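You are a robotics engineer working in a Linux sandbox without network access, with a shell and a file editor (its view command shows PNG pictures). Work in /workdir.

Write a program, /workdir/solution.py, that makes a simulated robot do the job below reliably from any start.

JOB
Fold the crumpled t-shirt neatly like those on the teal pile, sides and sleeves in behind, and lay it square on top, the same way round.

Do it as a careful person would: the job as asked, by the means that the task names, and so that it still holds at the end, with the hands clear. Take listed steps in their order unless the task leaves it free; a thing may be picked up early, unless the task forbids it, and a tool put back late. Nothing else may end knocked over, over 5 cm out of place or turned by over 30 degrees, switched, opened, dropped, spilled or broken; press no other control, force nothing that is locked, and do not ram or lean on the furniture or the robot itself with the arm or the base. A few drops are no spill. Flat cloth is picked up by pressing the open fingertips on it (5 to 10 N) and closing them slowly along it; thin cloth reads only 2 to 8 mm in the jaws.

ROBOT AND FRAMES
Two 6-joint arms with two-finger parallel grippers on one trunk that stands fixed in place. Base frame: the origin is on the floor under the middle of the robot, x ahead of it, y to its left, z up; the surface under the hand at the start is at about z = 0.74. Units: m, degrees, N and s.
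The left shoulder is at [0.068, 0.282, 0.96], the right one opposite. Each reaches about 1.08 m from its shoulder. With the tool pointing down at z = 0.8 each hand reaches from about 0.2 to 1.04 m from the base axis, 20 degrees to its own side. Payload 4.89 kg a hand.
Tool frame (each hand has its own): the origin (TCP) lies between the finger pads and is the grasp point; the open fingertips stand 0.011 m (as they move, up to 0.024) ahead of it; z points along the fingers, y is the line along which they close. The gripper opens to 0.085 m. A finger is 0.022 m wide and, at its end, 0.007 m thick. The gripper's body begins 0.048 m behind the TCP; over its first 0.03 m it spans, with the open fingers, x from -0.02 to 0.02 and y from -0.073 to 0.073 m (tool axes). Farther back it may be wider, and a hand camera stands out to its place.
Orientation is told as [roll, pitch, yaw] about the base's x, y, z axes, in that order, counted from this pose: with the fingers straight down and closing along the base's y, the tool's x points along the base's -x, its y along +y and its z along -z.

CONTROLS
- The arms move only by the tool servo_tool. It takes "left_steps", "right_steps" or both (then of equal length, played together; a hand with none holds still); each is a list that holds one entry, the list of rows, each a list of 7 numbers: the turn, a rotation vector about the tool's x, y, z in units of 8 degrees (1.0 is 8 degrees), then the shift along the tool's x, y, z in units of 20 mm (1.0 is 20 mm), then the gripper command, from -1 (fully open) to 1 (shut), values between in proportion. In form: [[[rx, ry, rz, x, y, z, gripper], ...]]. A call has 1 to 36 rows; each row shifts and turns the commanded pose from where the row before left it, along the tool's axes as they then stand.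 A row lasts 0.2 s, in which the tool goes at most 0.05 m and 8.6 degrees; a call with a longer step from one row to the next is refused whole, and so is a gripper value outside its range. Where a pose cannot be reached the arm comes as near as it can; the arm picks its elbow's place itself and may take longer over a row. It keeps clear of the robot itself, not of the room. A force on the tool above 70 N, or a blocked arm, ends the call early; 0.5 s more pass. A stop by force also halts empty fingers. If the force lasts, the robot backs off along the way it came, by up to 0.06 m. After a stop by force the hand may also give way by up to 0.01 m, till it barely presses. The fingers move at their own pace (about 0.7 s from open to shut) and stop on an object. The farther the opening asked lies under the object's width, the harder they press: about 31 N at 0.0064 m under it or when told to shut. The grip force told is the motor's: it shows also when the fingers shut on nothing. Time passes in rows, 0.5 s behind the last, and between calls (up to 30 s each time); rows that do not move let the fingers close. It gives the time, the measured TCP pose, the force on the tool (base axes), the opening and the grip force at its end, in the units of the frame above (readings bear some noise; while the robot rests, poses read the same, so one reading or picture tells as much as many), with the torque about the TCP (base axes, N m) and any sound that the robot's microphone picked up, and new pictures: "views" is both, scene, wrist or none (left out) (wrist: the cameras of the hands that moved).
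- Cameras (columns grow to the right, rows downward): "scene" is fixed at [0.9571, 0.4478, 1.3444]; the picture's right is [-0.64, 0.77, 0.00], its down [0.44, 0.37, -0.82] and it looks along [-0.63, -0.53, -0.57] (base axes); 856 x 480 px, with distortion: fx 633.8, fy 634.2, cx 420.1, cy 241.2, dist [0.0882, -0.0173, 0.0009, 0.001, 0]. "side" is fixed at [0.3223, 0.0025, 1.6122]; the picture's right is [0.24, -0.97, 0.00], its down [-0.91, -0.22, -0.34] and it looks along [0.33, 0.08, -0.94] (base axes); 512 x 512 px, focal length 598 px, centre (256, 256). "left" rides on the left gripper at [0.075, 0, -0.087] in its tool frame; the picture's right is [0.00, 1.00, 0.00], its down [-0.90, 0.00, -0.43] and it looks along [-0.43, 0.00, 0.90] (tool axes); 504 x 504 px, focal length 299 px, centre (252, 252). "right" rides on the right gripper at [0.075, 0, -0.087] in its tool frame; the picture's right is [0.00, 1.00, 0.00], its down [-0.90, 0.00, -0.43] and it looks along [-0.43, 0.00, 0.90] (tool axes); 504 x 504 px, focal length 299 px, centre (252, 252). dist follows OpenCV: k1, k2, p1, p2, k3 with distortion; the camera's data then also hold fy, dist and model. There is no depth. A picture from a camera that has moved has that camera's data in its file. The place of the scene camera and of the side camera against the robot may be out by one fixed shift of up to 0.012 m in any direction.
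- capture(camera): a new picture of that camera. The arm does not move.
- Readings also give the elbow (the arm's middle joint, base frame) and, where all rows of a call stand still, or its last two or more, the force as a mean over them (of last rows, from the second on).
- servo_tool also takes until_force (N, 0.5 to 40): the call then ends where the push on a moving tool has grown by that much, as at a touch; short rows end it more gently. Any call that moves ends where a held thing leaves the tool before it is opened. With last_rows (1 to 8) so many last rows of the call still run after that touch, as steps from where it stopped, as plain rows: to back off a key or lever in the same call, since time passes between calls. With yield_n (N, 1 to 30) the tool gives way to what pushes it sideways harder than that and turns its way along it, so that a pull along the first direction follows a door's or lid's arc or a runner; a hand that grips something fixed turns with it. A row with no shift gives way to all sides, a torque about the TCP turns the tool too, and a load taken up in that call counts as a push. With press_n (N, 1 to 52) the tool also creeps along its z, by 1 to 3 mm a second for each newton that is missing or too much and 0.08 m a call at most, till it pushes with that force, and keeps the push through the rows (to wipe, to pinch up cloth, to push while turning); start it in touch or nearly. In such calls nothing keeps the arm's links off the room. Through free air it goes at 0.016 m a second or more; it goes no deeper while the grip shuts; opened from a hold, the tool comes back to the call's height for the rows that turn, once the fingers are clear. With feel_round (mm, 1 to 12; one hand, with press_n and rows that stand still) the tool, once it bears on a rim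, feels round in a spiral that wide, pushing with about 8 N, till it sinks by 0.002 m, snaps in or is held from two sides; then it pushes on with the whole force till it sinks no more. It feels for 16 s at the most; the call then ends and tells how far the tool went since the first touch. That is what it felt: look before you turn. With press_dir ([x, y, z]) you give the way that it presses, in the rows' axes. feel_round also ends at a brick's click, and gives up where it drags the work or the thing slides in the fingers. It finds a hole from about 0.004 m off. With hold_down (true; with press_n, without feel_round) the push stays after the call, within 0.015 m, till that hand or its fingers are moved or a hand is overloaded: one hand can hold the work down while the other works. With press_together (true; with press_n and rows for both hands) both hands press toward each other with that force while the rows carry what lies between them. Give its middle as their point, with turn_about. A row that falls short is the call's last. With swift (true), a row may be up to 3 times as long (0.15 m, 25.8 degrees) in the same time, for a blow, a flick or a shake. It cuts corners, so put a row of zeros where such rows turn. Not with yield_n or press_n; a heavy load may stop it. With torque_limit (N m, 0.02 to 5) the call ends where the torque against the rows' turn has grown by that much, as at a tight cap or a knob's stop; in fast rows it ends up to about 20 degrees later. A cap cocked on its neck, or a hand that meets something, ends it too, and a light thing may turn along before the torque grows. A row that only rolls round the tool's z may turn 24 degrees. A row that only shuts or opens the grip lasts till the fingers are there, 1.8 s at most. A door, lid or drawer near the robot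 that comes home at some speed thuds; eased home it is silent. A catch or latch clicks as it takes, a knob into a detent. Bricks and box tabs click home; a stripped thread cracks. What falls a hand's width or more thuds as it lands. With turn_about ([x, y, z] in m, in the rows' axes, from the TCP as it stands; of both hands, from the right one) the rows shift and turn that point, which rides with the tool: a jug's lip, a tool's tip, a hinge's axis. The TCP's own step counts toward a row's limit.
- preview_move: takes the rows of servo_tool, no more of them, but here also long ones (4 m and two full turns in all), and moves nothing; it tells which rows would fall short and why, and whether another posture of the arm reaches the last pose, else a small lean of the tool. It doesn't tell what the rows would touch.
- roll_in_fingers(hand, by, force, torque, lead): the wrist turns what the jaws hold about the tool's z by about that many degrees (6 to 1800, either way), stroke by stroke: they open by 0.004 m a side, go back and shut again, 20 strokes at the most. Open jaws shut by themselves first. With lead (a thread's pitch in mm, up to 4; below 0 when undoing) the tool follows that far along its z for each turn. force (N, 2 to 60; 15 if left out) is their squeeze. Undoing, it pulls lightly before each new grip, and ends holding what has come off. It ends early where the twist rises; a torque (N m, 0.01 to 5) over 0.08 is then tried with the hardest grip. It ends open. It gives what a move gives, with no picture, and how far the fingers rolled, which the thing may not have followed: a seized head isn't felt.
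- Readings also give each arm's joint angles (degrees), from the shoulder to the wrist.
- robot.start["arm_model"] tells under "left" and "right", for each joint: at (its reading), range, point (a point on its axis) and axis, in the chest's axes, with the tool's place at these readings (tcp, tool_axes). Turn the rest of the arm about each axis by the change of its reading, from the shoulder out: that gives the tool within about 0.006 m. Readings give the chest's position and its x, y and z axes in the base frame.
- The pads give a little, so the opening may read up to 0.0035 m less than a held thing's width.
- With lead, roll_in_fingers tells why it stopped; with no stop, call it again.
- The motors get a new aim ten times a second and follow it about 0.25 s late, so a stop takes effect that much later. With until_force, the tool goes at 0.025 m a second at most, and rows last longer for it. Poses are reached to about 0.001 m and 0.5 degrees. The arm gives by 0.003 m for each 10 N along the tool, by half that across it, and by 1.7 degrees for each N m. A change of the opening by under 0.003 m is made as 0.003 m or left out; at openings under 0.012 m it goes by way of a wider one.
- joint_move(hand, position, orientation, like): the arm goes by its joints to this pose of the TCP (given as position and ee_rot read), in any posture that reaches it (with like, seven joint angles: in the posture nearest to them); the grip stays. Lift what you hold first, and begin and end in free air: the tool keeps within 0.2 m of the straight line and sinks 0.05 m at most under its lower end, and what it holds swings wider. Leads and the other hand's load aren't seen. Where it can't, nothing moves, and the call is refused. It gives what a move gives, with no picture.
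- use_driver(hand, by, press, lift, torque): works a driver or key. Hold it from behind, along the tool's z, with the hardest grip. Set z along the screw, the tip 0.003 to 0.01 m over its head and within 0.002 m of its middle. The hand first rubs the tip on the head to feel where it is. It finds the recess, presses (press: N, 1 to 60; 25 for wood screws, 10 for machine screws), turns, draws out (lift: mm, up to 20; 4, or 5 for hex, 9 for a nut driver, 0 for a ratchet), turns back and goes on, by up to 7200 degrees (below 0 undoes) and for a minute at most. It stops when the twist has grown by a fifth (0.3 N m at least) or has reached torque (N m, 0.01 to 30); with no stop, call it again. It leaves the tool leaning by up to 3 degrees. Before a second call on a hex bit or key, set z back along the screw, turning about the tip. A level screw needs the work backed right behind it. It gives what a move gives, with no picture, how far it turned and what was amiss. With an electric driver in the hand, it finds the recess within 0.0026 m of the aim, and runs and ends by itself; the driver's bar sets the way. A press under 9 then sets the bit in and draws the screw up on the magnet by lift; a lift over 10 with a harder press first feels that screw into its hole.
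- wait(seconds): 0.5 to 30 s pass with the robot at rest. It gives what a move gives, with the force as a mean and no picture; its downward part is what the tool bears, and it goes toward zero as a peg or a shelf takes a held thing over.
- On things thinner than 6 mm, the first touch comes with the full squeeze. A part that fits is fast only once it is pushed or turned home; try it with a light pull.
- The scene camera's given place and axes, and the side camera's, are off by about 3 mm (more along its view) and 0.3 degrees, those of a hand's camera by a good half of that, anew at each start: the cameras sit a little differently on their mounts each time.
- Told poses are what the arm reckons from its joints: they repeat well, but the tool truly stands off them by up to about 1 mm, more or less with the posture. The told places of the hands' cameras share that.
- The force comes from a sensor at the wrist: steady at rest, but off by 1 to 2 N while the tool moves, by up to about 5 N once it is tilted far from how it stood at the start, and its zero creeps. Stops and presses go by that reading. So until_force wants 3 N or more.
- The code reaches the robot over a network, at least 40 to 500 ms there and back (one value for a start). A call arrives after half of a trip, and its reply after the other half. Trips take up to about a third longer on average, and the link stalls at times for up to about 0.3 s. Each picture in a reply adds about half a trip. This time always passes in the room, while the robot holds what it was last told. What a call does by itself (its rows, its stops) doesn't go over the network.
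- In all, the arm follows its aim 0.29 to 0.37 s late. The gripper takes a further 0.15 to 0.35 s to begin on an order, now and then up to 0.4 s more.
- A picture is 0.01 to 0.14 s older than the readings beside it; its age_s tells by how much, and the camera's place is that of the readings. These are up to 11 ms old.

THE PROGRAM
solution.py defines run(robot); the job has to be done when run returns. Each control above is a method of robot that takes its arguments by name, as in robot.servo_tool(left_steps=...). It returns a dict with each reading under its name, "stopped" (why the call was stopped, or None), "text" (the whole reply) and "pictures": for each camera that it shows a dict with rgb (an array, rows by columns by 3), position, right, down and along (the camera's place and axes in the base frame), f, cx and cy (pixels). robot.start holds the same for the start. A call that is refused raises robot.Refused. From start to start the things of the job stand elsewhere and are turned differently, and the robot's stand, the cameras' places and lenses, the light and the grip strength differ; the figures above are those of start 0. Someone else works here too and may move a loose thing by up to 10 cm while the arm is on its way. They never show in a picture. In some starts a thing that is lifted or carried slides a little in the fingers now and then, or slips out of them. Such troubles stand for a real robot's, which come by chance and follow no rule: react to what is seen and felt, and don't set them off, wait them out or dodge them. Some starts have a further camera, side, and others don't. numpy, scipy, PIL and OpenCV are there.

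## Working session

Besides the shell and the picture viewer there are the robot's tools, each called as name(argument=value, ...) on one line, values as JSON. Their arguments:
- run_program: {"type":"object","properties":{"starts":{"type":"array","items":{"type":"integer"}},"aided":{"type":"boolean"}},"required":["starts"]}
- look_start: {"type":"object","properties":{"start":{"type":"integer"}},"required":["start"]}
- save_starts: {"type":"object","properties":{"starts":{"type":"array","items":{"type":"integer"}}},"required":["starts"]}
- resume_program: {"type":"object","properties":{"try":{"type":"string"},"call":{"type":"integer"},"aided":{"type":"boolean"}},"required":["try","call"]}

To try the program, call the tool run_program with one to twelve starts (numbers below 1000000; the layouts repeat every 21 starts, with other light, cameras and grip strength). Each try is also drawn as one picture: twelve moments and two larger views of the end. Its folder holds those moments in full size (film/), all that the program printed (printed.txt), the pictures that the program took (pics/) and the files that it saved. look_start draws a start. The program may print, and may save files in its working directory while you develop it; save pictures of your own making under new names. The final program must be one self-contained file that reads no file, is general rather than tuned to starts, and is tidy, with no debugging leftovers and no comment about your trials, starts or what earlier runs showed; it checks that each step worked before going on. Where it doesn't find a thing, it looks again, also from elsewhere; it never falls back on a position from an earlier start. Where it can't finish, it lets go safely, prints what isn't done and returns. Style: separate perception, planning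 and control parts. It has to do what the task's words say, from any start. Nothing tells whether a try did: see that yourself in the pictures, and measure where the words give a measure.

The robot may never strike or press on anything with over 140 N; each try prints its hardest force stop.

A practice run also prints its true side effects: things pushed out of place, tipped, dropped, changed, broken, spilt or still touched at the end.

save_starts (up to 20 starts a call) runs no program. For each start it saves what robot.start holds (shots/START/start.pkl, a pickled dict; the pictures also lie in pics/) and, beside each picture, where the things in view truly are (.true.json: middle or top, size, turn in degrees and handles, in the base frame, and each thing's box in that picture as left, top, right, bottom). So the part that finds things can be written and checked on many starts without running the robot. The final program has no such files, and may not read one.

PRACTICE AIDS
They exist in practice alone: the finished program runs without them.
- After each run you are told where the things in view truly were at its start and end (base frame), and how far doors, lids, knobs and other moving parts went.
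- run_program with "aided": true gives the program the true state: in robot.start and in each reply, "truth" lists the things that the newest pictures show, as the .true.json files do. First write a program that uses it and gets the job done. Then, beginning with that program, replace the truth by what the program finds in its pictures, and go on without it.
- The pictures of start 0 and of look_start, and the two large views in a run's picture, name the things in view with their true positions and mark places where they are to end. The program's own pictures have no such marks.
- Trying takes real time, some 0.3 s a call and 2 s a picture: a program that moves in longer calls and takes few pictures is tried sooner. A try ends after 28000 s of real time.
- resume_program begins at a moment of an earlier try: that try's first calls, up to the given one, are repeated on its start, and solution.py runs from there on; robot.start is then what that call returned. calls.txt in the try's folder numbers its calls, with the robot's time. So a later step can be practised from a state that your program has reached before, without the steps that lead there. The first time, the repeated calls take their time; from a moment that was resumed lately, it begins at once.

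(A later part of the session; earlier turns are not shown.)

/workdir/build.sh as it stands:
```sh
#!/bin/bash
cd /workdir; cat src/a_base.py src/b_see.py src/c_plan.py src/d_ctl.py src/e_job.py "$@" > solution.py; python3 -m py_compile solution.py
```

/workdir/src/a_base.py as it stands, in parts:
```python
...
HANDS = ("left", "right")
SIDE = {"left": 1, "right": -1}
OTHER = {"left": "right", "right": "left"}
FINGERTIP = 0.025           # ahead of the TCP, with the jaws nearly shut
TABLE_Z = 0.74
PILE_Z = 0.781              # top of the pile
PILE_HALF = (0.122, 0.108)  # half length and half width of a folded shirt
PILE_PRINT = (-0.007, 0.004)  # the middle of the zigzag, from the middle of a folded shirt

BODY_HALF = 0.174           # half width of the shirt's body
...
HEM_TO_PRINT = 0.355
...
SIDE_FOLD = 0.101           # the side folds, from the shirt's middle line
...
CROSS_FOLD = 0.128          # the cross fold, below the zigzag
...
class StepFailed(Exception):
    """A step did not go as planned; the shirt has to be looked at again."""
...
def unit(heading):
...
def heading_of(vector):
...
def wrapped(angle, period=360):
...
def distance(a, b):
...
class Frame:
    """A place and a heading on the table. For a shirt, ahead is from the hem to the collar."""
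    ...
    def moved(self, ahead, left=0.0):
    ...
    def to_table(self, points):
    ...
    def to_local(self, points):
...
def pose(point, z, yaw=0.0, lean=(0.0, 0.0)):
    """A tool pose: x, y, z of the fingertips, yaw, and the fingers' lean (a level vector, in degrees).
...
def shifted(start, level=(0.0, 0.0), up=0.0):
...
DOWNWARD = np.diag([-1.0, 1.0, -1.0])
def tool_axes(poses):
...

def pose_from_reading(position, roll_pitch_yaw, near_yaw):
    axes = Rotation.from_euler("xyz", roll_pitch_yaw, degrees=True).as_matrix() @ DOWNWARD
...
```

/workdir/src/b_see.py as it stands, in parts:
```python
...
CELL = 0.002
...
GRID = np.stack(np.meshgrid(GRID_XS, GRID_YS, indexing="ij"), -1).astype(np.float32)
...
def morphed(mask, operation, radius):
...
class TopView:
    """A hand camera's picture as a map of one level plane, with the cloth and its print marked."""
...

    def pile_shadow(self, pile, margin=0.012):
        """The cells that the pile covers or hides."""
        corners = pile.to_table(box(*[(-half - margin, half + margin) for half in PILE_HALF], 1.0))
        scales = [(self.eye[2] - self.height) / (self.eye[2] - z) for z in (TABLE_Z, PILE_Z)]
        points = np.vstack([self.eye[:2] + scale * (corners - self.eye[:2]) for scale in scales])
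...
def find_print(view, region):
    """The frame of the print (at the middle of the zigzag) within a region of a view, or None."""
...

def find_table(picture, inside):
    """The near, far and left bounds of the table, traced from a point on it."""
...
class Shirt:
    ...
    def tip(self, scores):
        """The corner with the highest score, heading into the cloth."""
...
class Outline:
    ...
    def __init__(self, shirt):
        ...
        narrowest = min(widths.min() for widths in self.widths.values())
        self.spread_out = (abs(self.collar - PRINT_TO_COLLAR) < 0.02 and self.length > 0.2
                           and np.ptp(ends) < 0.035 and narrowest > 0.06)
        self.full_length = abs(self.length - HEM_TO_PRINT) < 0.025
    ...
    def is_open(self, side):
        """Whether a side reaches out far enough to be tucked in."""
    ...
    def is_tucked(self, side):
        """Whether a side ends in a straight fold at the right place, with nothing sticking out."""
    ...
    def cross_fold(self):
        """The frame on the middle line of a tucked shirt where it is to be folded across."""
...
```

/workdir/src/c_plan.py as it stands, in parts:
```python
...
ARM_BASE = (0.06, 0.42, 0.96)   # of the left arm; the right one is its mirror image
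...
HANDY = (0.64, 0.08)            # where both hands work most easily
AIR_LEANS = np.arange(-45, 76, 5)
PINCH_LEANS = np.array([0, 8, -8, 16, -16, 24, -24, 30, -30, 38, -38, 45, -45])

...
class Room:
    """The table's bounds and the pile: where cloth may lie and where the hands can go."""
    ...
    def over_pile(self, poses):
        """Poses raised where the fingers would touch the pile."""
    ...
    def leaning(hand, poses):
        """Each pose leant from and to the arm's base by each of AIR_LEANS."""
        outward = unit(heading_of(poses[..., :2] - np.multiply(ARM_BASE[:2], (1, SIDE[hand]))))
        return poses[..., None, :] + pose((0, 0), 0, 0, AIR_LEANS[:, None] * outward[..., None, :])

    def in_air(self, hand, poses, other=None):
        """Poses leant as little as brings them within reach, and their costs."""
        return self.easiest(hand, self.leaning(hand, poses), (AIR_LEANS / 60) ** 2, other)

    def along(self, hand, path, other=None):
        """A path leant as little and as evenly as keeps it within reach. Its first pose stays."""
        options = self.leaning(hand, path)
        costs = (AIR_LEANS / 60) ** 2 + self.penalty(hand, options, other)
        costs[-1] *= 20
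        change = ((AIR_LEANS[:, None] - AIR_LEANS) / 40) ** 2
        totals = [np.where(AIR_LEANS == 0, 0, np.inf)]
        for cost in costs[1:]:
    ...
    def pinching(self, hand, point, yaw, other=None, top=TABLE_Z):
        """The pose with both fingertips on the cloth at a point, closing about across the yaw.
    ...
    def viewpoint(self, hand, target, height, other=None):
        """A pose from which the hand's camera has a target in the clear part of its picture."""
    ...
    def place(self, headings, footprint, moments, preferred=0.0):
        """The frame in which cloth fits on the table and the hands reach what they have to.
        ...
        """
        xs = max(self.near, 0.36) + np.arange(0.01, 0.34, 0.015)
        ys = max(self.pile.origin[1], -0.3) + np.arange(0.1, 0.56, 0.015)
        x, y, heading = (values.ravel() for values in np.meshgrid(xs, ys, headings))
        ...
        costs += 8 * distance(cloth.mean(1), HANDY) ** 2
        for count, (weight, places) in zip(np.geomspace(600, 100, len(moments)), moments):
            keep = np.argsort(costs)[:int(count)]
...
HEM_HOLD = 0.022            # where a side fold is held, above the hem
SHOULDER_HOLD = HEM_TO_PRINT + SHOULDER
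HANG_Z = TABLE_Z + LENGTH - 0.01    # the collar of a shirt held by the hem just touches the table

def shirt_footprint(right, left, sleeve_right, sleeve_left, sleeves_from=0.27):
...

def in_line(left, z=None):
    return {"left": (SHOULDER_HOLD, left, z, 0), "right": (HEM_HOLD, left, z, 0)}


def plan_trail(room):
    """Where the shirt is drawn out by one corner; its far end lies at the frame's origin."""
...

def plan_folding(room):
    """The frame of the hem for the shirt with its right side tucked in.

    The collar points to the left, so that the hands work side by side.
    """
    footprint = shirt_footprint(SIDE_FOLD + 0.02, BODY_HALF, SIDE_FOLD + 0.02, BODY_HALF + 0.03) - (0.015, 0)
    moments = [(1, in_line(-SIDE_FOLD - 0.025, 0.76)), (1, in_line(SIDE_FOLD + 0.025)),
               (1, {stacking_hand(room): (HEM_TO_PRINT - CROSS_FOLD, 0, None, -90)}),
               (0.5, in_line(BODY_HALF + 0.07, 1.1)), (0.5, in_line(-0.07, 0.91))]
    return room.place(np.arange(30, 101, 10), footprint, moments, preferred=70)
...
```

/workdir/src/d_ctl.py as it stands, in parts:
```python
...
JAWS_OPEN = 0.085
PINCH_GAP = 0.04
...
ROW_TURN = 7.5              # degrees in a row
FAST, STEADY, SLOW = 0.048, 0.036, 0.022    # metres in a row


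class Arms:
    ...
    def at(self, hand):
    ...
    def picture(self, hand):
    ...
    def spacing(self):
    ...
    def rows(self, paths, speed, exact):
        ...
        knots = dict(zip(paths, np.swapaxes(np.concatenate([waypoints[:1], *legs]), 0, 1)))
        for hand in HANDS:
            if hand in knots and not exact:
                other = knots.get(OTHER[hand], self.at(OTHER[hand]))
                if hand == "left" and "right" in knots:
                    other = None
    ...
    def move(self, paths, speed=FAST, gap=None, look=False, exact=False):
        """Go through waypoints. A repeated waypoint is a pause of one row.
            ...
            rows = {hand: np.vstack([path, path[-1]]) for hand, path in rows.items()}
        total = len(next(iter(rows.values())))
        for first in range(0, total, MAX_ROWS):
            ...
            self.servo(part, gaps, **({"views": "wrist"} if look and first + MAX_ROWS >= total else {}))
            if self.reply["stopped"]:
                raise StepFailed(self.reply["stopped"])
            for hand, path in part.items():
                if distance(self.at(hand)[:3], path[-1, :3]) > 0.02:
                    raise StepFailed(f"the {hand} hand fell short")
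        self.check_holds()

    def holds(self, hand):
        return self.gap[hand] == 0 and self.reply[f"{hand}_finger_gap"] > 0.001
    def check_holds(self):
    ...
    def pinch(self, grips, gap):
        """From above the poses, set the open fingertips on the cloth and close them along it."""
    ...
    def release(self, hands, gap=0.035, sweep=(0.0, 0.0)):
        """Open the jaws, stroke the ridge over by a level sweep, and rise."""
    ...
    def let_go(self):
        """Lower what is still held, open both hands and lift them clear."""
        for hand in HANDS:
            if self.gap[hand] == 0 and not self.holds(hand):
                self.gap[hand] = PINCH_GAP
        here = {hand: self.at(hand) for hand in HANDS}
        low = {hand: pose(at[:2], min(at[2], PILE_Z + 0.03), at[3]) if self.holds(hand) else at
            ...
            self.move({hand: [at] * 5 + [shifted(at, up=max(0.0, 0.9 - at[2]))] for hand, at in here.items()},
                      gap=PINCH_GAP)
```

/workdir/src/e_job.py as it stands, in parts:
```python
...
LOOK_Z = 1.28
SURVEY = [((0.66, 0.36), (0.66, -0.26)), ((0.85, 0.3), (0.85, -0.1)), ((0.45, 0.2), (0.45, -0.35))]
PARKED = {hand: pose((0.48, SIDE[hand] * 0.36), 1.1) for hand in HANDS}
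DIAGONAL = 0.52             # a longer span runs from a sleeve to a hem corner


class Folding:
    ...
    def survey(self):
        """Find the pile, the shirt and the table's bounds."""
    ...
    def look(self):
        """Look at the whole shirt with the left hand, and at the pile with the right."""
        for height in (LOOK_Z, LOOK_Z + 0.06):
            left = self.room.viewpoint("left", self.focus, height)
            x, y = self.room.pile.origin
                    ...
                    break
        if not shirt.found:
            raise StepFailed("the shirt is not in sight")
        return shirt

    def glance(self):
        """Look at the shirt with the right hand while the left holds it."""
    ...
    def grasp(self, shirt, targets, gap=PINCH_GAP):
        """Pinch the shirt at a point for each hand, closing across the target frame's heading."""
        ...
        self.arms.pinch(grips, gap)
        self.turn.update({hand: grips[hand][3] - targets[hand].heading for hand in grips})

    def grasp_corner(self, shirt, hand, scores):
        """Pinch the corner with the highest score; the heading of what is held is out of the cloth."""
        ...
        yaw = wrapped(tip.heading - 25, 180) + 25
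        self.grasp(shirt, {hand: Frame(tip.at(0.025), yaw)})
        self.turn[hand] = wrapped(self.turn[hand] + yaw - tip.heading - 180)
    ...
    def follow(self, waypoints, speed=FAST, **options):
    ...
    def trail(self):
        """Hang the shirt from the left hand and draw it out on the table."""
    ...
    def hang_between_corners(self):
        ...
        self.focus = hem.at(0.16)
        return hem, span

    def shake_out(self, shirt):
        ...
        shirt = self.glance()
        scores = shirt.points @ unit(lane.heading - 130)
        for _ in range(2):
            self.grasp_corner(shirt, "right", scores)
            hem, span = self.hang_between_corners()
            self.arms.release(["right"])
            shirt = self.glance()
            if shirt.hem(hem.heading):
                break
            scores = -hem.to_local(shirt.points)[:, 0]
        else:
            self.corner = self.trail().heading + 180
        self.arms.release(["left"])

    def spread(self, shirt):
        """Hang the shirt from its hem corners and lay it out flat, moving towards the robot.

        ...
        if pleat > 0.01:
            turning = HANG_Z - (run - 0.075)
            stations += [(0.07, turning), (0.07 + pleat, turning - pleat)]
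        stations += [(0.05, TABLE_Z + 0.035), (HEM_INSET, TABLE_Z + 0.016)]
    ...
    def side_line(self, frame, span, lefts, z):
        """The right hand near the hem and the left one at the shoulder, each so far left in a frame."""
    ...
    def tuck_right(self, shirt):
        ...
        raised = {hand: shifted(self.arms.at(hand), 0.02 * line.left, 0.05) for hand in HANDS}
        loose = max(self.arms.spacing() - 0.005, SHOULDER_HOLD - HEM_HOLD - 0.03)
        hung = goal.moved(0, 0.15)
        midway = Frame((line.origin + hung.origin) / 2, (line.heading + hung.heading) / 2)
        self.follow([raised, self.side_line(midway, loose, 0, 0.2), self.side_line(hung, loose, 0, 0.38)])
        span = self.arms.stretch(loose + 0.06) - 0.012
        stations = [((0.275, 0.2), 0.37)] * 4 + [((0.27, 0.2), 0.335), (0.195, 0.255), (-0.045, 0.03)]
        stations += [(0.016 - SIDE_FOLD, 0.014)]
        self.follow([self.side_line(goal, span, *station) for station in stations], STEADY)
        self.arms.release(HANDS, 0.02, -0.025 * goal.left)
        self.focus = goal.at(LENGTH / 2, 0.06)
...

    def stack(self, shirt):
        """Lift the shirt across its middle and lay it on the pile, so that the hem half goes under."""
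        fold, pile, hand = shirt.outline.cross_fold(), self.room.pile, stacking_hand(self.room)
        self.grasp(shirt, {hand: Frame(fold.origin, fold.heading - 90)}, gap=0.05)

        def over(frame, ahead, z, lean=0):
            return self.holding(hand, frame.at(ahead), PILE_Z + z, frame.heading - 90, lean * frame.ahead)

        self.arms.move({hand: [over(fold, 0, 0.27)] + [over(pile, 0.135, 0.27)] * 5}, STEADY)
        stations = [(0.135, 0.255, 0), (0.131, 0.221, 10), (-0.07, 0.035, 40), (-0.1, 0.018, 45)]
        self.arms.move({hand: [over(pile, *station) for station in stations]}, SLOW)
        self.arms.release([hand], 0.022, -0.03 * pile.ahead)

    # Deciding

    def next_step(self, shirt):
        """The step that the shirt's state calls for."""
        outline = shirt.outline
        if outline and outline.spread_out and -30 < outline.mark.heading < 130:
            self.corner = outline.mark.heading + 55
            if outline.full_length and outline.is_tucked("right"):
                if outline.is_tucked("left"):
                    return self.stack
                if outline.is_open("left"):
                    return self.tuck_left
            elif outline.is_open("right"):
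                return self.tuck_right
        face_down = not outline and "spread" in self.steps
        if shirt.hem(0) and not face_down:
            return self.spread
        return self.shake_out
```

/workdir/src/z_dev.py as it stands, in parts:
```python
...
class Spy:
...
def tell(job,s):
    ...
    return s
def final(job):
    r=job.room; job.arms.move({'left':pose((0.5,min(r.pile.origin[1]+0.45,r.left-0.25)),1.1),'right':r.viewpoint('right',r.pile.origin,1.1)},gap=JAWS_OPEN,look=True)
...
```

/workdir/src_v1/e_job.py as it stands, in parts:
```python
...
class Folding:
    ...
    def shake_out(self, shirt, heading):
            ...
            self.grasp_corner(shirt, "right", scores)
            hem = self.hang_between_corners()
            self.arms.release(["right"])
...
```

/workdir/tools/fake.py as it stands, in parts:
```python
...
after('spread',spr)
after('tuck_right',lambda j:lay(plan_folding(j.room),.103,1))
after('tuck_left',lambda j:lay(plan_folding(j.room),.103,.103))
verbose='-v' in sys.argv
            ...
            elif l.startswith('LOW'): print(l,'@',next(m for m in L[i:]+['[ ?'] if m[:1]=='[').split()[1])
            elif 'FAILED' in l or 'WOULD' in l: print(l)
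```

View /workdir/view/a.jpg

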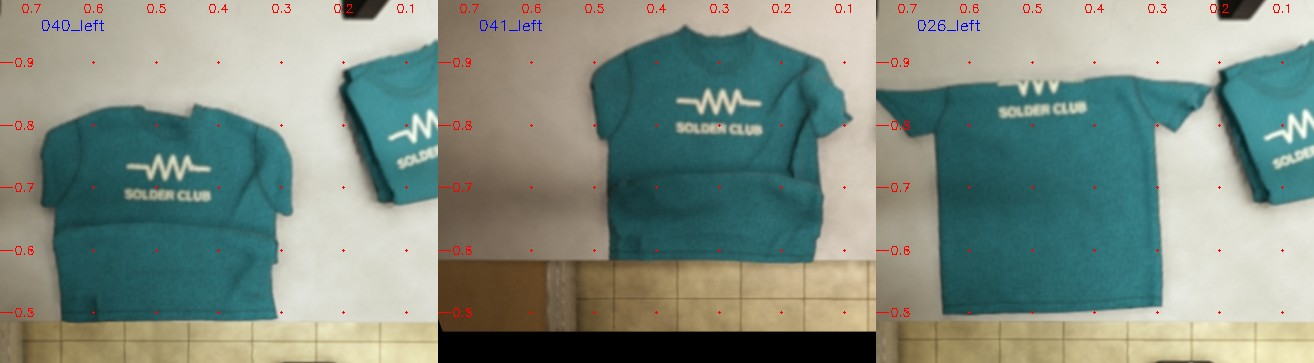

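```bash
cd /workdir && cp -r src src_v2 && python3 - <<'E'
def sub(f,*pairs):
    s=open(f).read()
    for a,b in zip(pairs[::2],pairs[1::2]):
        assert s.count(a)==1,(f,a,s.count(a)); s=s.replace(a,b)
    open(f,'w').write(s)

s=open('src/a_base.py').read()
s=s[:s.index('def pose_from_reading')]+'''def pose_from_axes(tip, axes, near_yaw):
    lean = unit(heading_of(axes[:2, 2])) * np.degrees(np.arccos(np.clip(-axes[2, 2], -1, 1)))
    upright = DOWNWARD @ tool_axes(pose((0, 0), 0, 0, lean)).T @ axes
    yaw = heading_of(-upright[:2, 0])
    return pose(tip[:2], tip[2], near_yaw + wrapped(yaw - near_yaw), lean)


def pose_from_reading(position, roll_pitch_yaw, near_yaw):
    axes = Rotation.from_euler("xyz", roll_pitch_yaw, degrees=True).as_matrix() @ DOWNWARD
    return pose_from_axes(position + FINGERTIP * axes[:, 2], axes, near_yaw)


def carried(grip, start, goal, z, lean=0.0):
    """A pose taken along from one frame to another, at a new height and leant ahead."""
    turn = goal.heading - start.heading
    axes = tool_axes(pose((0, 0), 0, turn, lean * goal.ahead)) @ DOWNWARD @ tool_axes(grip)
    return pose_from_axes((*goal.to_table(start.to_local(grip[:2])), z), axes, grip[3] + turn)

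'''
s=s.replace("PILE_Z = 0.781              # top of the pile\n","PILE_Z = 0.781              # top of the pile\nSTACK_Z = 0.803             # top of a further shirt on it\n")
open('src/a_base.py','w').write(s)

sub('src/b_see.py',
'''    def pile_shadow(self, pile, margin=0.012):''','''    def pile_shadow(self, pile, margin=0.012, top=PILE_Z):''',
'''for z in (TABLE_Z, PILE_Z)]''','''for z in (TABLE_Z, top)]''',
'''def find_table(picture''','''def lies_square(picture, pile):
    """Whether a shirt laid on the pile has its print where theirs is, and nothing that sticks out."""
    view = TopView(picture, STACK_Z)
    region = distance(GRID, pile.origin) < 0.3
    mark = find_print(view, region)
    outside = morphed(view.cloth & region & ~view.pile_shadow(pile, 0.025, STACK_Z), cv2.MORPH_OPEN, CELL)
    return (mark is not None and not outside.any() and abs(wrapped(mark.heading - pile.heading)) < 8
            and abs(pile.to_local(mark.origin) - PILE_PRINT).max() < 0.022)


def find_table(picture''',
'self.length > 0.2\n','self.length > 0.15\n')

s=open('src/c_plan.py').read()
s=s[:s.index('def plan_folding')]+'''def plan_folding(room):
    """The frame of the hem for the shirt with its right side tucked in."""
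    footprint = shirt_footprint(SIDE_FOLD + 0.015, BODY_HALF - 0.03, SIDE_FOLD + 0.015, BODY_HALF + 0.03)
    middle = HEM_TO_PRINT - CROSS_FOLD
    moments = [(1, {hand: (middle, 0.015 + SIDE[hand] * STACK_HALF, None, -SIDE[hand] * 90) for hand in HANDS}),
               (1, in_line(SIDE_FOLD + 0.01)), (1, in_line(-SIDE_FOLD - 0.01, 0.76)),
               (0.5, in_line(LAYING_START, 1.1)), (0.5, in_line(-0.07, 0.91))]
    return room.place(np.arange(0, 51, 5), footprint - (0.005, 0), moments, preferred=25)
'''
s=s.replace('''def in_line(left, z=None):
    return {"left": (SHOULDER_HOLD, left, z, 0), "right": (HEM_HOLD, left, z, 0)}
''','''def in_line(lefts, z=None):
    shoulder, hem = np.broadcast_to(lefts, 2)
    return {"left": (SHOULDER_HOLD, shoulder, z, 0), "right": (HEM_HOLD, hem, z, 0)}
''').replace('''HANG_Z = TABLE_Z''','''LAYING_START = (0.275, 0.2)     # where the shoulder and the hem of a shirt hung by its right side come down
STACK_HALF = 0.08           # half the spacing of the hands on the cross fold
HANG_Z = TABLE_Z''').replace("np.arange(0.01, 0.34, 0.015)","np.arange(0.01, 0.3, 0.01)").replace("np.arange(0.1, 0.56, 0.015)","np.arange(0.1, 0.56, 0.01)").replace("np.geomspace(600, 100, len(moments))","np.geomspace(1500, 100, len(moments))")
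open('src/c_plan.py','w').write(s)

sub('src/d_ctl.py',
'''        for hand in HANDS:
            if self.gap[hand] == 0 and not self.holds(hand):
                raise StepFailed(f"the {hand} hand holds no cloth")
''','''        empty = [hand for hand in HANDS if self.gap[hand] == 0 and not self.holds(hand)]
        self.gap.update(dict.fromkeys(empty, PINCH_GAP))
        if empty:
            raise StepFailed(f"the {empty[0]} hand holds no cloth")
''',
'''        """Lower what is still held, open both hands and lift them clear."""
        for hand in HANDS:
            if self.gap[hand] == 0 and not self.holds(hand):
                self.gap[hand] = PINCH_GAP
        here''','''        """Lower what is still held, open both hands, lift them clear and park them."""
        here''',
'''                      gap=PINCH_GAP)
''','''                      gap=PINCH_GAP)
        for hand in ("left", "right", "left"):
            with suppress(StepFailed):
                self.move({hand: PARKED[hand]}, gap=PINCH_GAP)
''',
'''        total = len(''','''        total = len(''',
'''FAST, STEADY, SLOW = 0.048, 0.036, 0.022    # metres in a row
''','''FAST, STEADY, SLOW = 0.048, 0.036, 0.022    # metres in a row
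PARKED = {hand: pose((0.48, SIDE[hand] * 0.36), 1.1) for hand in HANDS}
''',
'''            if self.reply["stopped"]:
                raise''','''            self.check_holds()
            if self.reply["stopped"]:
                raise''',
'''fell short")
        self.check_holds()
''','''fell short")
''')

s=open('src/e_job.py').read()
s=s.replace('''PARKED = {hand: pose((0.48, SIDE[hand] * 0.36), 1.1) for hand in HANDS}
DIAGONAL = 0.52             # a longer span runs from a sleeve to a hem corner
''','''HEAP_AREA = 0.02            # the least that the shirt covers when all of it is on the table
CORNER_TO_CORNER = 0.47     # the least length of the shirt when it is drawn out by a corner
MAX_STEPS = 24
''')
a=s.index('    def stack(self'); 
s=s[:a]+'''    def stack(self, shirt):
        """Lift the shirt across its middle and lay it on the pile, so that the hem half goes under."""
        fold = shirt.outline.cross_fold()
        grips = self.grasp(shirt, {hand: Frame(fold.at(0, SIDE[hand] * STACK_HALF), fold.heading - SIDE[hand] * 90)
                                   for hand in HANDS}, gap=0.05)

        def over(frame, ahead, z, lean=0):
            return {hand: carried(grips[hand], fold, frame.moved(ahead), PILE_Z + z, lean) for hand in HANDS}

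        self.follow([over(fold, 0, 0.27)] + [over(self.room.pile, 0.13, 0.26)] * 4, STEADY, look=True)
        pile = self.room.pile
        for hand in HANDS:
            seen = find_pile(self.arms.picture(hand), pile, jaws_open=False)
            if seen and distance(seen.origin, pile.origin) > 0.015:
                self.room.pile = seen
        pile = self.room.pile
        stations = [(0.13, 0.25, 0), (0.126, 0.215, 10), (-0.07, 0.035, 40), (-0.1, 0.018, 45)]
        self.follow([over(pile, *station) for station in stations], SLOW)
        self.arms.release(HANDS, 0.022, -0.03 * pile.ahead)
        view = self.room.viewpoint("right", pile.origin, 1.15, PARKED["left"])
        self.arms.move({"left": PARKED["left"], "right": view}, gap=JAWS_OPEN, look=True)
        if not lies_square(self.arms.picture("right"), pile):
            raise StepFailed("the shirt does not lie square on the pile")

    def take_off(self, _shirt):
        """Take a badly laid shirt off the pile and draw it out on the table."""
        pile = self.room.pile
        grip = self.room.pinching("left", pile.at(-0.06, 0.04), pile.heading, PARKED["right"], STACK_Z + 0.01)[0]
        self.arms.move({"left": shifted(grip, up=0.1), "right": PARKED["right"]}, gap=PINCH_GAP)
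        self.arms.pinch({"left": grip}, PINCH_GAP)
        self.turn["left"] = 0
        self.lay_aside()

    def lay_aside(self):
        """Draw the shirt out by the left hand and let it go, so that a corner lies at its far end."""
        self.corner = self.trail().heading + 180
        self.arms.release(["left"])

    def put_down(self):
        """Bring what is still in the air back to the free part of the table, and let go."""
        lifted = [hand for hand in HANDS if self.arms.holds(hand) and self.arms.at(hand)[2] > PILE_Z]
        with suppress(StepFailed):
            if "left" in lifted:
                self.arms.release(["right"])
                self.lay_aside()
            elif lifted:
                lane = plan_trail(self.room)
                self.focus = lane.at(0.1)
                self.follow([{"left": pose(lane.at(0.5), 1.05), "right": pose(lane.at(0.06), z, self.arms.yaw["right"])}
                             for z in (1.25, 1.25, 0.8)])
        self.arms.let_go()

    # Deciding

    def next_step(self, shirt):
        """The step that the shirt's state calls for."""
        if self.stack in self.steps and shirt.area < HEAP_AREA:
            return self.take_off
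        if not shirt.found:
            self.focus = None
            raise StepFailed("the shirt is not in sight")
        outline = shirt.outline
        steps = []
        if outline and outline.spread_out and -30 < outline.mark.heading < 100:
            self.corner = outline.mark.heading + 55
            if outline.full_length and outline.is_tucked("right"):
                if outline.is_tucked("left"):
                    steps.append(self.stack)
                elif outline.is_open("left"):
                    steps.append(self.tuck_left)
            elif outline.is_open("right"):
                steps.append(self.tuck_right)
        face_down = not outline and self.spread in self.steps
        if shirt.hem(0) and not face_down:
            steps.append(self.spread)
        return next((step for step in steps if self.steps.count(step) < 3), self.shake_out)

    def work(self):
        """Do step after step till the shirt lies folded on the pile; gives whether it does."""
        for _ in range(MAX_STEPS):
            try:
                shirt = self.look()
                step = self.next_step(shirt)
                self.steps = [] if step in (self.shake_out, self.take_off) else self.steps + [step]
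                step(shirt)
                if step == self.stack:
                    return True
            except StepFailed as failure:
                print(f"Looking again, as {failure}.")
                self.put_down()
        return False


def run(robot):
    if Folding(robot).work():
        print("The t-shirt lies folded on the pile.")
    else:
        print("Not done: the t-shirt does not lie folded on the pile.")
'''
open('src/e_job.py','w').write(s)
sub('src/e_job.py',
'''        for height in (LOOK_Z, LOOK_Z + 0.06):
''','''        if self.focus is None:
            self.survey()
        for height in (LOOK_Z, LOOK_Z + 0.06):
''',
'''                    break
        if not shirt.found:
            raise StepFailed("the shirt is not in sight")
        return shirt
''','''                    break
        return shirt
''',
'''targets[hand].heading for hand in grips})
''','''targets[hand].heading for hand in grips})
        return grips
''',
'tip.at(0.025)','tip.at(0.019)',
'return hem, span','return hem','hem, span = self.hang','hem = self.hang',
'''        scores = shirt.points @ unit(lane.heading - 130)
        for _ in range(2):
''','''        if distance(shirt.points, self.arms.at("left")[:2]).max() < CORNER_TO_CORNER:
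            self.corner = lane.heading + 180
            self.arms.release(["left"])
            return
        scores = shirt.points @ unit(lane.heading - 130)
        for _ in range(2):
''',
'''            if shirt.hem(hem.heading):
                break
''','''            if shirt.hem(hem.heading):
                self.arms.release(["left"])
                return
''',
'''        else:
            self.corner = self.trail().heading + 180
        self.arms.release(["left"])

    def spread''','''        self.lay_aside()

    def spread''',
'[(0.07, turning), (0.07 + pleat, turning - pleat)]','[(0.06, turning), (0.06 + pleat, turning - pleat)]',
'HANG_Z - (run - 0.075)','HANG_Z - (run - 0.065)',
'[((0.275, 0.2), 0.37)] * 4 + [((0.27, 0.2), 0.335),','[(LAYING_START, 0.37)] * 4 + [(LAYING_START, 0.335),')
E
cat > tools/r1.py <<'E'

_look=Folding.look; _next=Folding.next_step; _pf=plan_folding; _fp=find_pile; _ls=lies_square; _run=run
def look(self):
    s=_look(self); r=self.room
    if not self.steps: print('ROOM %.3f %.3f %.3f'%(r.near,r.far,r.left))
    return tell(self,s) if s.found else s
def next_step(self,s):
    step=_next(self,s); print('STEP',step.__name__); return step
Folding.look=look; Folding.next_step=next_step
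def plan_folding(room):
    f=_pf(room); print('PLAN',fs(f)); return f
def find_pile(p,near=None,jaws_open=True):
    f=_fp(p,near,jaws_open)
    if not jaws_open: print('HOVER',fs(f))
    return f
def lies_square(picture,pile):
    v=TopView(picture,STACK_Z); reg=distance(GRID,pile.origin)<0.3; m=find_print(v,reg); L=pile.to_local(GRID[v.cloth&reg])
    print('INSPECT',_ls(picture,pile),'pile',fs(pile),'print',None if m is None else ((pile.to_local(m.origin)-PILE_PRINT).round(3).tolist(),round(m.heading-pile.heading,1)),'extent',L.min(0).round(3),L.max(0).round(3))
    return True if KEEP else _ls(picture,pile)
KEEP=True; MAX_STEPS=9
def run(robot):
    _run(Spy(robot)); print('.'*1500)
E
python3 - <<'E'
s=open('/workdir/src/z_dev.py').read(); s=s[:s.index('def final')]; open('/workdir/src/z_dev.py','w').write(s)
s=open('/workdir/tools/fake.py').read()
s=s.replace("lay(plan_folding(j.room),.103,1)","lay(Frame(_pf(j.room).origin,_pf(j.room).heading+2),.103,1)").replace("lay(plan_folding(j.room),.103,.103)","lay(Frame(_pf(j.room).at(0,.012),_pf(j.room).heading+2),.103,.103)").replace("elif 'FAILED' in l or 'WOULD' in l","elif 'Looking again' in l or 'PLAN' in l or 'Not done' in l")
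open('/workdir/tools/fake.py','w').write(s)
E
./build.sh src/z_dev.py tools/r1.py && (python3 tools/fake.py 0 1 2 3 4 5 6 7 8 9 > /tmp/f1 2>&1 & python3 tools/fake.py 10 11 12 13 14 15 16 17 18 19 > /tmp/f2 2>&1; wait; cat /tmp/f1 /tmp/f2 | cut -c1-220)
```

```text
== layout 0 t 141
PLAN ([0.448, 0.001], 25.0)
== layout 1 t 147
PLAN ([0.568, 0.16], 10.0)
LOW arms -0.003 [0.91, 0.37, 1.12, 10.01, 15.02, -0.82, 0.52, 0.3, 1.12, 10.02, 11.34, 16.47] @ work/new/tuck_right/stretch
LOW arms -0.012 [0.91, 0.38, 1.12, 10.0, 13.89, -0.76, 0.53, 0.31, 1.12, 10.02, 22.59, 34.2] @ work/new/tuck_right
== layout 2 t 142
PLAN ([0.444, -0.05], 25.0)
LOW arms -0.007 [0.39, -0.31, 0.81, -70.04, 39.95, 14.54, 0.45, -0.46, 0.81, 113.14, 14.34, 25.27] @ work/stack
LOW right -0.06 [0.41, -0.48, 0.87, 113.35, 48.7, 20.98] @ work/stack/release
LOW arms -0.067 [0.35, -0.33, 0.87, -70.04, 42.3, 15.4, 0.41, -0.48, 0.87, 113.35, 48.7, 20.98] @ work/stack/release
LOW right -0.043 [0.41, -0.48, 0.87, 112.33, 41.42, 21.79] @ work/stack
LOW arms -0.081 [0.35, -0.31, 0.88, -68.16, 41.16, 14.98, 0.41, -0.48, 0.88, 110.3, 26.88, 23.41] @ work/stack
== layout 3 t 142
PLAN ([0.488, 0.191], 20.0)
== layout 4 t 144
PLAN ([0.588, 0.23], 20.0)
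== layout 5 t 144
PLAN ([0.434, -0.03], 20.0)
== layout 6 t 141
PLAN ([0.548, 0.25], 25.0)
LOW arms -0.004 [0.82, 0.54, 1.12, 25.0, -0.04, 0.04, 0.47, 0.38, 1.12, 25.05, 35.87, 65.87] @ work/new/tuck_right/stretch
== layout 7 t 143
PLAN ([0.498, -0.03], 25.0)
== layout 8 t 143
PLAN ([0.638, 0.149], 20.0)
== layout 9 t 140
PLAN ([0.444, 0.03], 25.0)
LOW arms -0.044 [0.34, -0.23, 0.87, -59.04, 38.62, 23.15, 0.42, -0.37, 0.87, 124.3, -0.68, 24.34] @ work/stack/release
LOW arms -0.026 [0.34, -0.2, 0.88, -56.04, 36.66, 21.97, 0.43, -0.36, 0.88, 117.98, 3.11, 23.83] @ work/stack
== layout 10 t 142
PLAN ([0.518, 0.131], 30.0)
LOW arms -0.002 [0.79, 0.46, 1.12, 29.99, -0.03, 0.0, 0.43, 0.25, 1.12, 29.98, 2.51, 4.32] @ work/new/tuck_right/stretch
== layout 11 t 141
PLAN ([0.444, -0.05], 25.0)
LOW left -0.0 [0.88, 0.03, 0.76, 25.05, 0.02, -0.0] @ work/new/tuck_right/release
LOW arms -0.04 [0.37, -0.28, 0.87, -73.99, 43.24, 12.41, 0.42, -0.43, 0.87, 109.29, 0.56, 21.31] @ work/stack/release
LOW arms -0.037 [0.38, -0.26, 0.88, -71.37, 41.71, 11.97, 0.42, -0.43, 0.88, 105.42, 6.57, 20.44] @ work/stack
== layout 12 t 141
PLAN ([0.548, 0.089], 25.0)
== layout 13 t 145
PLAN ([0.488, 0.25], 20.0)
LOW arms -0.006 [0.81, 0.53, 1.12, 19.98, 0.03, -0.0, 0.42, 0.38, 1.12, 19.92, 32.79, 67.49] @ work/new/tuck_right/stretch
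LOW arms -0.003 [0.81, 0.53, 1.12, 19.98, 0.03, -0.0, 0.42, 0.39, 1.12, 19.92, 35.48, 73.8] @ work/new/tuck_right
== layout 14 t 144
PLAN ([0.588, 0.08], 15.0)
== layout 15 t 140
PLAN ([0.444, -0.041], 25.0)
== layout 16 t 143
PLAN ([0.538, 0.169], 15.0)
LOW arms -0.004 [0.87, 0.41, 1.12, 15.01, 4.97, -0.06, 0.48, 0.31, 1.12, 15.06, 39.62, 63.68] @ work/new/tuck_right/stretch
== layout 17 t 147
PLAN ([0.548, 0.31], 5.0)
LOW arms -0.007 [0.91, 0.49, 1.12, 4.95, 15.0, 1.25, 0.52, 0.46, 1.12, 5.04, 36.79, 65.32] @ work/new/tuck_right/stretch
LOW arms -0.029 [0.92, 0.62, 1.11, 4.95, 14.67, 3.32, 0.55, 0.51, 1.11, 4.97, 35.09, 66.25] @ work/new/tuck_right
== layout 18 t 142
PLAN ([0.444, -0.05], 25.0)
== layout 19 t 142
PLAN ([0.448, -0.05], 25.0)
```

```bash
cd /workdir && cat > tools/sub.py <<'E'
def sub(f,*pairs):
    s=open(f).read()
    for a,b in zip(pairs[::2],pairs[1::2]):
        assert s.count(a)==1,(f,a,s.count(a)); s=s.replace(a,b)
    open(f,'w').write(s)
E
python3 - <<'E'
import sys; sys.path.insert(0,'tools')
from sub import sub
sub('src/c_plan.py',
'AIR_LEANS = np.arange(-45, 76, 5)\n',
'''AIR_LEANS = np.array([(outward, inward) for inward in (0, 12, 24, 36) for outward in range(-42, 73, 6)])
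LEAN_COSTS = ((AIR_LEANS / (60, 40)) ** 2).sum(1)
''',
'''        """Each pose leant from and to the arm's base by each of AIR_LEANS."""
        outward = unit(heading_of(poses[..., :2] - np.multiply(ARM_BASE[:2], (1, SIDE[hand]))))
        return poses[..., None, :] + pose((0, 0), 0, 0, AIR_LEANS[:, None] * outward[..., None, :])
''','''        """Each pose with each of AIR_LEANS: the fingers point from the arm's base and to the other arm."""
        outward = heading_of(poses[..., :2] - np.multiply(ARM_BASE[:2], (1, SIDE[hand])))
        ways = np.stack([unit(outward), unit(outward - SIDE[hand] * 90)], -2)
        return poses[..., None, :] + pose((0, 0), 0, 0, AIR_LEANS @ ways)
''',
'self.leaning(hand, poses), (AIR_LEANS / 60) ** 2, other)','self.leaning(hand, poses), LEAN_COSTS, other)',
'costs = (AIR_LEANS / 60) ** 2 + self.penalty','costs = LEAN_COSTS + self.penalty',
'change = ((AIR_LEANS[:, None] - AIR_LEANS) / 40) ** 2','change = (distance(AIR_LEANS[:, None], AIR_LEANS) / 40) ** 2',
'np.where(AIR_LEANS == 0, 0, np.inf)','np.where(LEAN_COSTS == 0, 0, np.inf)',
'(0.5, in_line(LAYING_START, 1.1))','(1, in_line(LAYING_START, 1.1))',
'np.geomspace(1500, 100, len(moments))','np.geomspace(1200, 30, len(moments))')
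sub('src/d_ctl.py',
'''        for hand in HANDS:
            if hand in knots and not exact:
                other = knots.get(OTHER[hand], self.at(OTHER[hand]))
                if hand == "left" and "right" in knots:
                    other = None
                knots[hand][1:] = self.room.over_pile(knots[hand][1:])
                knots[hand] = self.room.along(hand, knots[hand], other)
''','''        if not exact:
            wanted = {hand: np.vstack([path[0], self.room.over_pile(path[1:])]) for hand, path in knots.items()}
            for hand in sorted(wanted, reverse=True) * len(wanted):
                knots[hand] = self.room.along(hand, wanted[hand], knots.get(OTHER[hand], self.at(OTHER[hand])))
''')
sub('src/e_job.py',
'''        hung = goal.moved(0, 0.15)
        midway = Frame((line.origin + hung.origin) / 2, (line.heading + hung.heading) / 2)
        self.follow([raised, self.side_line(midway, loose, 0, 0.2), self.side_line(hung, loose, 0, 0.38)])
''','''        midway = Frame((line.origin + goal.origin) / 2, (line.heading + goal.heading) / 2)
        self.follow([raised, self.side_line(midway, loose, 0.02, 0.2), self.side_line(goal, loose, 0.02, 0.38)])
''',
'(-0.07, 0.035, 40), (-0.1, 0.018, 45)]','(-0.07, 0.035, 0.9 * END_LEAN), (-0.1, 0.018, END_LEAN)]','(0.126, 0.215, 10)','(0.126, 0.215, 0.2 * END_LEAN)',
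'MAX_STEPS = 24\n','MAX_STEPS = 24\nEND_LEAN = 20\n')
E
./build.sh src/z_dev.py tools/r1.py && time (python3 tools/fake.py 0 1 2 3 4 5 6 7 8 9 > /tmp/f1 2>&1 & python3 tools/fake.py 10 11 12 13 14 15 16 17 18 19 > /tmp/f2 2>&1; wait; cat /tmp/f1 /tmp/f2 | cut -c1-220)
```

```text
== layout 0 t 141
PLAN ([0.448, 0.001], 25.0)
== layout 1 t 142
PLAN ([0.558, 0.16], 10.0)
== layout 2 t 142
PLAN ([0.444, -0.05], 25.0)
== layout 3 t 143
PLAN ([0.498, 0.181], 25.0)
== layout 4 t 142
PLAN ([0.588, 0.23], 20.0)
== layout 5 t 144
PLAN ([0.434, -0.03], 20.0)
== layout 6 t 144
PLAN ([0.518, 0.3], 10.0)
LOW arms -0.006 [0.88, 0.39, 1.12, 10.04, 11.98, -0.48, 0.5, 0.32, 1.12, 10.04, 9.71, 15.14] @ work/new/tuck_right/stretch
LOW arms -0.001 [0.88, 0.39, 1.12, 10.04, 11.6, -0.46, 0.5, 0.32, 1.12, 10.04, 7.45, 21.86] @ work/new/tuck_right
== layout 7 t 143
PLAN ([0.498, -0.04], 25.0)
== layout 8 t 141
PLAN ([0.638, 0.149], 20.0)
== layout 9 t 141
PLAN ([0.444, 0.03], 25.0)
== layout 10 t 141
PLAN ([0.498, 0.121], 20.0)
== layout 11 t 141
PLAN ([0.444, -0.05], 25.0)
LOW left -0.0 [0.88, 0.03, 0.76, 25.05, 0.02, -0.0] @ work/new/tuck_right/release
== layout 12 t 141
PLAN ([0.548, 0.089], 25.0)
== layout 13 t 145
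PLAN ([0.468, 0.26], 15.0)
LOW arms -0.007 [0.85, 0.38, 1.12, 14.98, 6.02, -0.28, 0.45, 0.27, 1.12, 14.99, 2.08, 26.76] @ work/new/tuck_right/stretch
== layout 14 t 141
PLAN ([0.588, 0.08], 15.0)
== layout 15 t 141
PLAN ([0.444, -0.041], 25.0)
== layout 16 t 142
PLAN ([0.538, 0.169], 15.0)
== layout 17 t 151
PLAN ([0.538, 0.3], 0.0)
LOW arms -0.009 [0.94, 0.41, 0.79, 2.04, 0.04, -0.01, 0.56, 0.39, 0.8, 182.0, 47.16, 14.3] @ work/new/tuck_left/grasp_side/grasp/pinch
LOW arms -0.003 [0.94, 0.41, 0.75, 2.5, 0.04, -0.01, 0.56, 0.38, 0.76, 182.46, 35.81, 13.41] @ work/new/tuck_left
== layout 18 t 143
PLAN ([0.444, -0.05], 25.0)
== layout 19 t 142
PLAN ([0.448, -0.05], 25.0)
real	4m24.465s
user	6m35.059s
sys	1m50.049s
```

```bash
cd /workdir && for s in 0 2 6 7 8 11; do grep -h -B2 -A1 "tuck_right/stretch" runs/016_start$s/printed.txt | cut -c1-200; done; python3 - <<'E'
import time
exec(''.join(open(f'src/{f}.py').read() for f in('a_base','b_see','c_plan')))
r=Room(.53,1.29,.93,Frame((.7,.05),-3))
for f in (plan_trail,plan_spread,plan_folding):
    t=time.process_time(); f(r); print(f.__name__,time.process_time()-t)
E
```

```text
[92] tuck_right/grasp_side/grasp/pinch/press t=389.1 real=2334 l [0.768, 0.148, 0.766] [0, 0, 9] F6 g3.6 | r [0.4, 0.096, 0.766] [0, 0, 9] F6 g3.6 
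[93] tuck_right t=393.7 real=2368 l [0.601, 0.375, 1.142] [0, 0, 70] F1 g3.2 | r [0.476, 0.031, 1.142] [0, 0, 70] F1 g3.6 
[94] tuck_right/stretch t=396.2 real=2380 l [0.601, 0.374, 1.142] [0, 0, 70] F2 g3.2 | r [0.466, 0.003, 1.142] [0, 0, 70] F3 g3.6 stopped in row 8 (right hand): the force on the tool changed by as muc
[95] tuck_right t=402.5 real=2419 l [0.827, 0.309, 0.779] [0, 0, 70] F1 g3.2 | r [0.697, -0.052, 0.78] [0, 0, 70] F1 g3.6 
[30] tuck_right/grasp_side/grasp/pinch/press t=112.6 real=764 l [0.805, -0.019, 0.766] [0, 0, 0] F8 g3.6 | r [0.415, -0.013, 0.767] [0, 0, 0] F5 g3.6 
[31] tuck_right t=117.1 real=806 l [0.592, 0.279, 1.141] [0, 0, 70] F2 g3.6 | r [0.46, -0.084, 1.142] [0, 0, 70] F1 g3.6 
[32] tuck_right/stretch t=119.6 real=825 l [0.592, 0.277, 1.141] [0, 0, 70] F4 g3.6 | r [0.449, -0.114, 1.142] [0, 0, 70] F2 g3.6 stopped in row 9 (right hand): the force on the tool changed by as muc
[33] tuck_right t=125.3 real=875 l [0.82, 0.218, 0.779] [0, 0, 70] F2 g3.6 | r [0.682, -0.165, 0.779] [0, 0, 70] F1 g3.6 
[30] tuck_right/grasp_side/grasp/pinch/press t=111.7 real=757 l [0.78, 0.378, 0.767] [0, 0, -1] F6 g3.6 | r [0.509, 0.391, 0.767] [0, -8, -1] F5 g3.6 
[31] tuck_right t=116.4 real=795 l [0.646, 0.661, 1.141] [0, 0, 70] F1 g3.6 | r [0.52, 0.324, 1.14] [-4, -19, 70] F2 g3.2 
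[32] tuck_right/stretch t=119.5 real=815 l [0.646, 0.661, 1.141] [0, 0, 70] F3 g3.6 | r [0.499, 0.267, 1.141] [-4, -19, 70] F3 g3.2 
[33] tuck_right t=126.1 real=865 l [0.882, 0.627, 0.78] [0, 0, 70] F2 g3.6 | r [0.743, 0.245, 0.778] [-7, -13, 71] F1 g3.2 
[30] tuck_right/grasp_side/grasp/pinch/press t=127.0 real=891 l [0.851, -0.033, 0.766] [0, 0, 0] F6 g3.6 | r [0.461, -0.027, 0.766] [0, 0, 0] F6 g3.2 
[31] tuck_right t=131.4 real=926 l [0.607, 0.279, 1.141] [0, 0, 70] F1 g3.6 | r [0.476, -0.082, 1.143] [0, 0, 70] F1 g3.2 
[32] tuck_right/stretch t=133.7 real=940 l [0.607, 0.278, 1.142] [0, 0, 70] F3 g3.6 | r [0.465, -0.111, 1.143] [0, 0, 70] F2 g3.2 stopped in row 9 (right hand): the force on the tool changed by as muc
[33] tuck_right t=139.3 real=985 l [0.834, 0.215, 0.779] [0, 0, 70] F1 g3.6 | r [0.696, -0.164, 0.779] [0, 0, 70] F1 g3.2 
[30] tuck_right/grasp_side/grasp/pinch/press t=117.7 real=797 l [0.883, 0.197, 0.766] [0, 0, -2] F5 g3.7 | r [0.604, 0.213, 0.767] [0, 0, -2] F6 g3.9 
[31] tuck_right t=123.2 real=846 l [0.673, 0.484, 1.144] [0, 0, 80] F1 g3.7 | r [0.612, 0.138, 1.142] [0, 0, 80] F0 g3.9 
[32] tuck_right/stretch t=127.0 real=872 l [0.673, 0.483, 1.143] [0, 0, 80] F3 g3.7 | r [0.602, 0.08, 1.142] [0, 0, 80] F3 g3.9 stopped in row 12 (right hand): the force on the tool changed by as much
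[33] tuck_right t=133.5 real=916 l [0.91, 0.49, 0.779] [0, 0, 80] F1 g3.7 | r [0.838, 0.095, 0.779] [-7, -6, 80] F1 g3.7 
[30] tuck_right/grasp_side/grasp/pinch/press t=108.4 real=744 l [0.788, -0.019, 0.766] [0, -1, -1] F6 g4.1 | r [0.401, -0.003, 0.766] [0, 0, -2] F5 g3.6 
[31] tuck_right t=112.8 real=775 l [0.594, 0.278, 1.143] [0, 0, 70] F1 g4.1 | r [0.462, -0.084, 1.142] [0, 0, 70] F0 g3.6 
[32] tuck_right/stretch t=115.2 real=790 l [0.594, 0.276, 1.143] [0, 0, 70] F3 g4.1 | r [0.451, -0.113, 1.142] [0, 0, 70] F2 g3.6 stopped in row 9 (right hand): the force on the tool changed by as muc
[33] tuck_right t=120.7 real=835 l [0.819, 0.215, 0.779] [0, 0, 70] F1 g4.1 | r [0.679, -0.165, 0.778] [0, 1, 70] F1 g3.6 
plan_trail 1.7223032920000003
plan_spread 1.6572404230000002
plan_folding 1.6987606630000003
```

```bash
cd /workdir && python3 - <<'E'
import sys; sys.path.insert(0,'tools')
from sub import sub
s=open('src/e_job.py').read()
a=s.index("        loose = max(self.arms.spacing() - 0.005"); b=s.index("        self.arms.release(HANDS, 0.02, -0.025 * goal.left)")
s=s[:a]+'''        span = max(self.arms.spacing(), SHOULDER_HOLD - HEM_HOLD) + 0.007
        midway = Frame((line.origin + goal.origin) / 2, (line.heading + goal.heading) / 2)
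        stations = [(0.1, 0.38)] + [(LAYING_START, 0.37)] * 4
        stations += [(LAYING_START, 0.335), (0.195, 0.255), (-0.045, 0.03), (0.016 - SIDE_FOLD, 0.014)]
        self.follow([raised, self.side_line(midway, span - 0.015, 0.02, 0.2)]
                    + [self.side_line(goal, span, *station) for station in stations], STEADY)
'''+s[b:]
open('src/e_job.py','w').write(s)
sub('tools/r1.py',"    _run(Spy(robot))","    _run(Spy(robot))",
"    f=_pf(room);","    global END_LEAN\n    x,y=room.pile.origin; END_LEAN=40 if x>0.85 else 0 if (x<0.67 and y>-0.03) else 20; print('END_LEAN',END_LEAN)\n    f=_pf(room);")
E
./build.sh src/z_dev.py tools/r1.py && time (python3 tools/fake.py 17 4 6 1 > /tmp/f1 2>&1 & python3 tools/fake.py 2 13 8 16 > /tmp/f2 2>&1; wait; cat /tmp/f1 /tmp/f2 | cut -c1-220)
```

```text
== layout 17 t 146
PLAN ([0.538, 0.3], 0.0)
LOW arms -0.009 [0.94, 0.41, 0.79, 2.04, 0.01, -0.05, 0.56, 0.39, 0.8, 182.04, 47.2, 14.34] @ work/new/tuck_left/grasp_side/grasp/pinch
LOW arms -0.003 [0.94, 0.41, 0.75, 2.49, 0.01, -0.05, 0.56, 0.38, 0.76, 182.49, 35.9, 13.46] @ work/new/tuck_left
== layout 4 t 140
PLAN ([0.588, 0.23], 20.0)
== layout 6 t 140
PLAN ([0.518, 0.3], 10.0)
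== layout 1 t 140
PLAN ([0.558, 0.16], 10.0)
== layout 2 t 139
PLAN ([0.444, -0.05], 25.0)
== layout 13 t 140
PLAN ([0.468, 0.26], 15.0)
== layout 8 t 139
PLAN ([0.638, 0.149], 20.0)
== layout 16 t 140
PLAN ([0.538, 0.169], 15.0)
real	1m26.869s
user	2m12.143s
sys	0m34.731s
```

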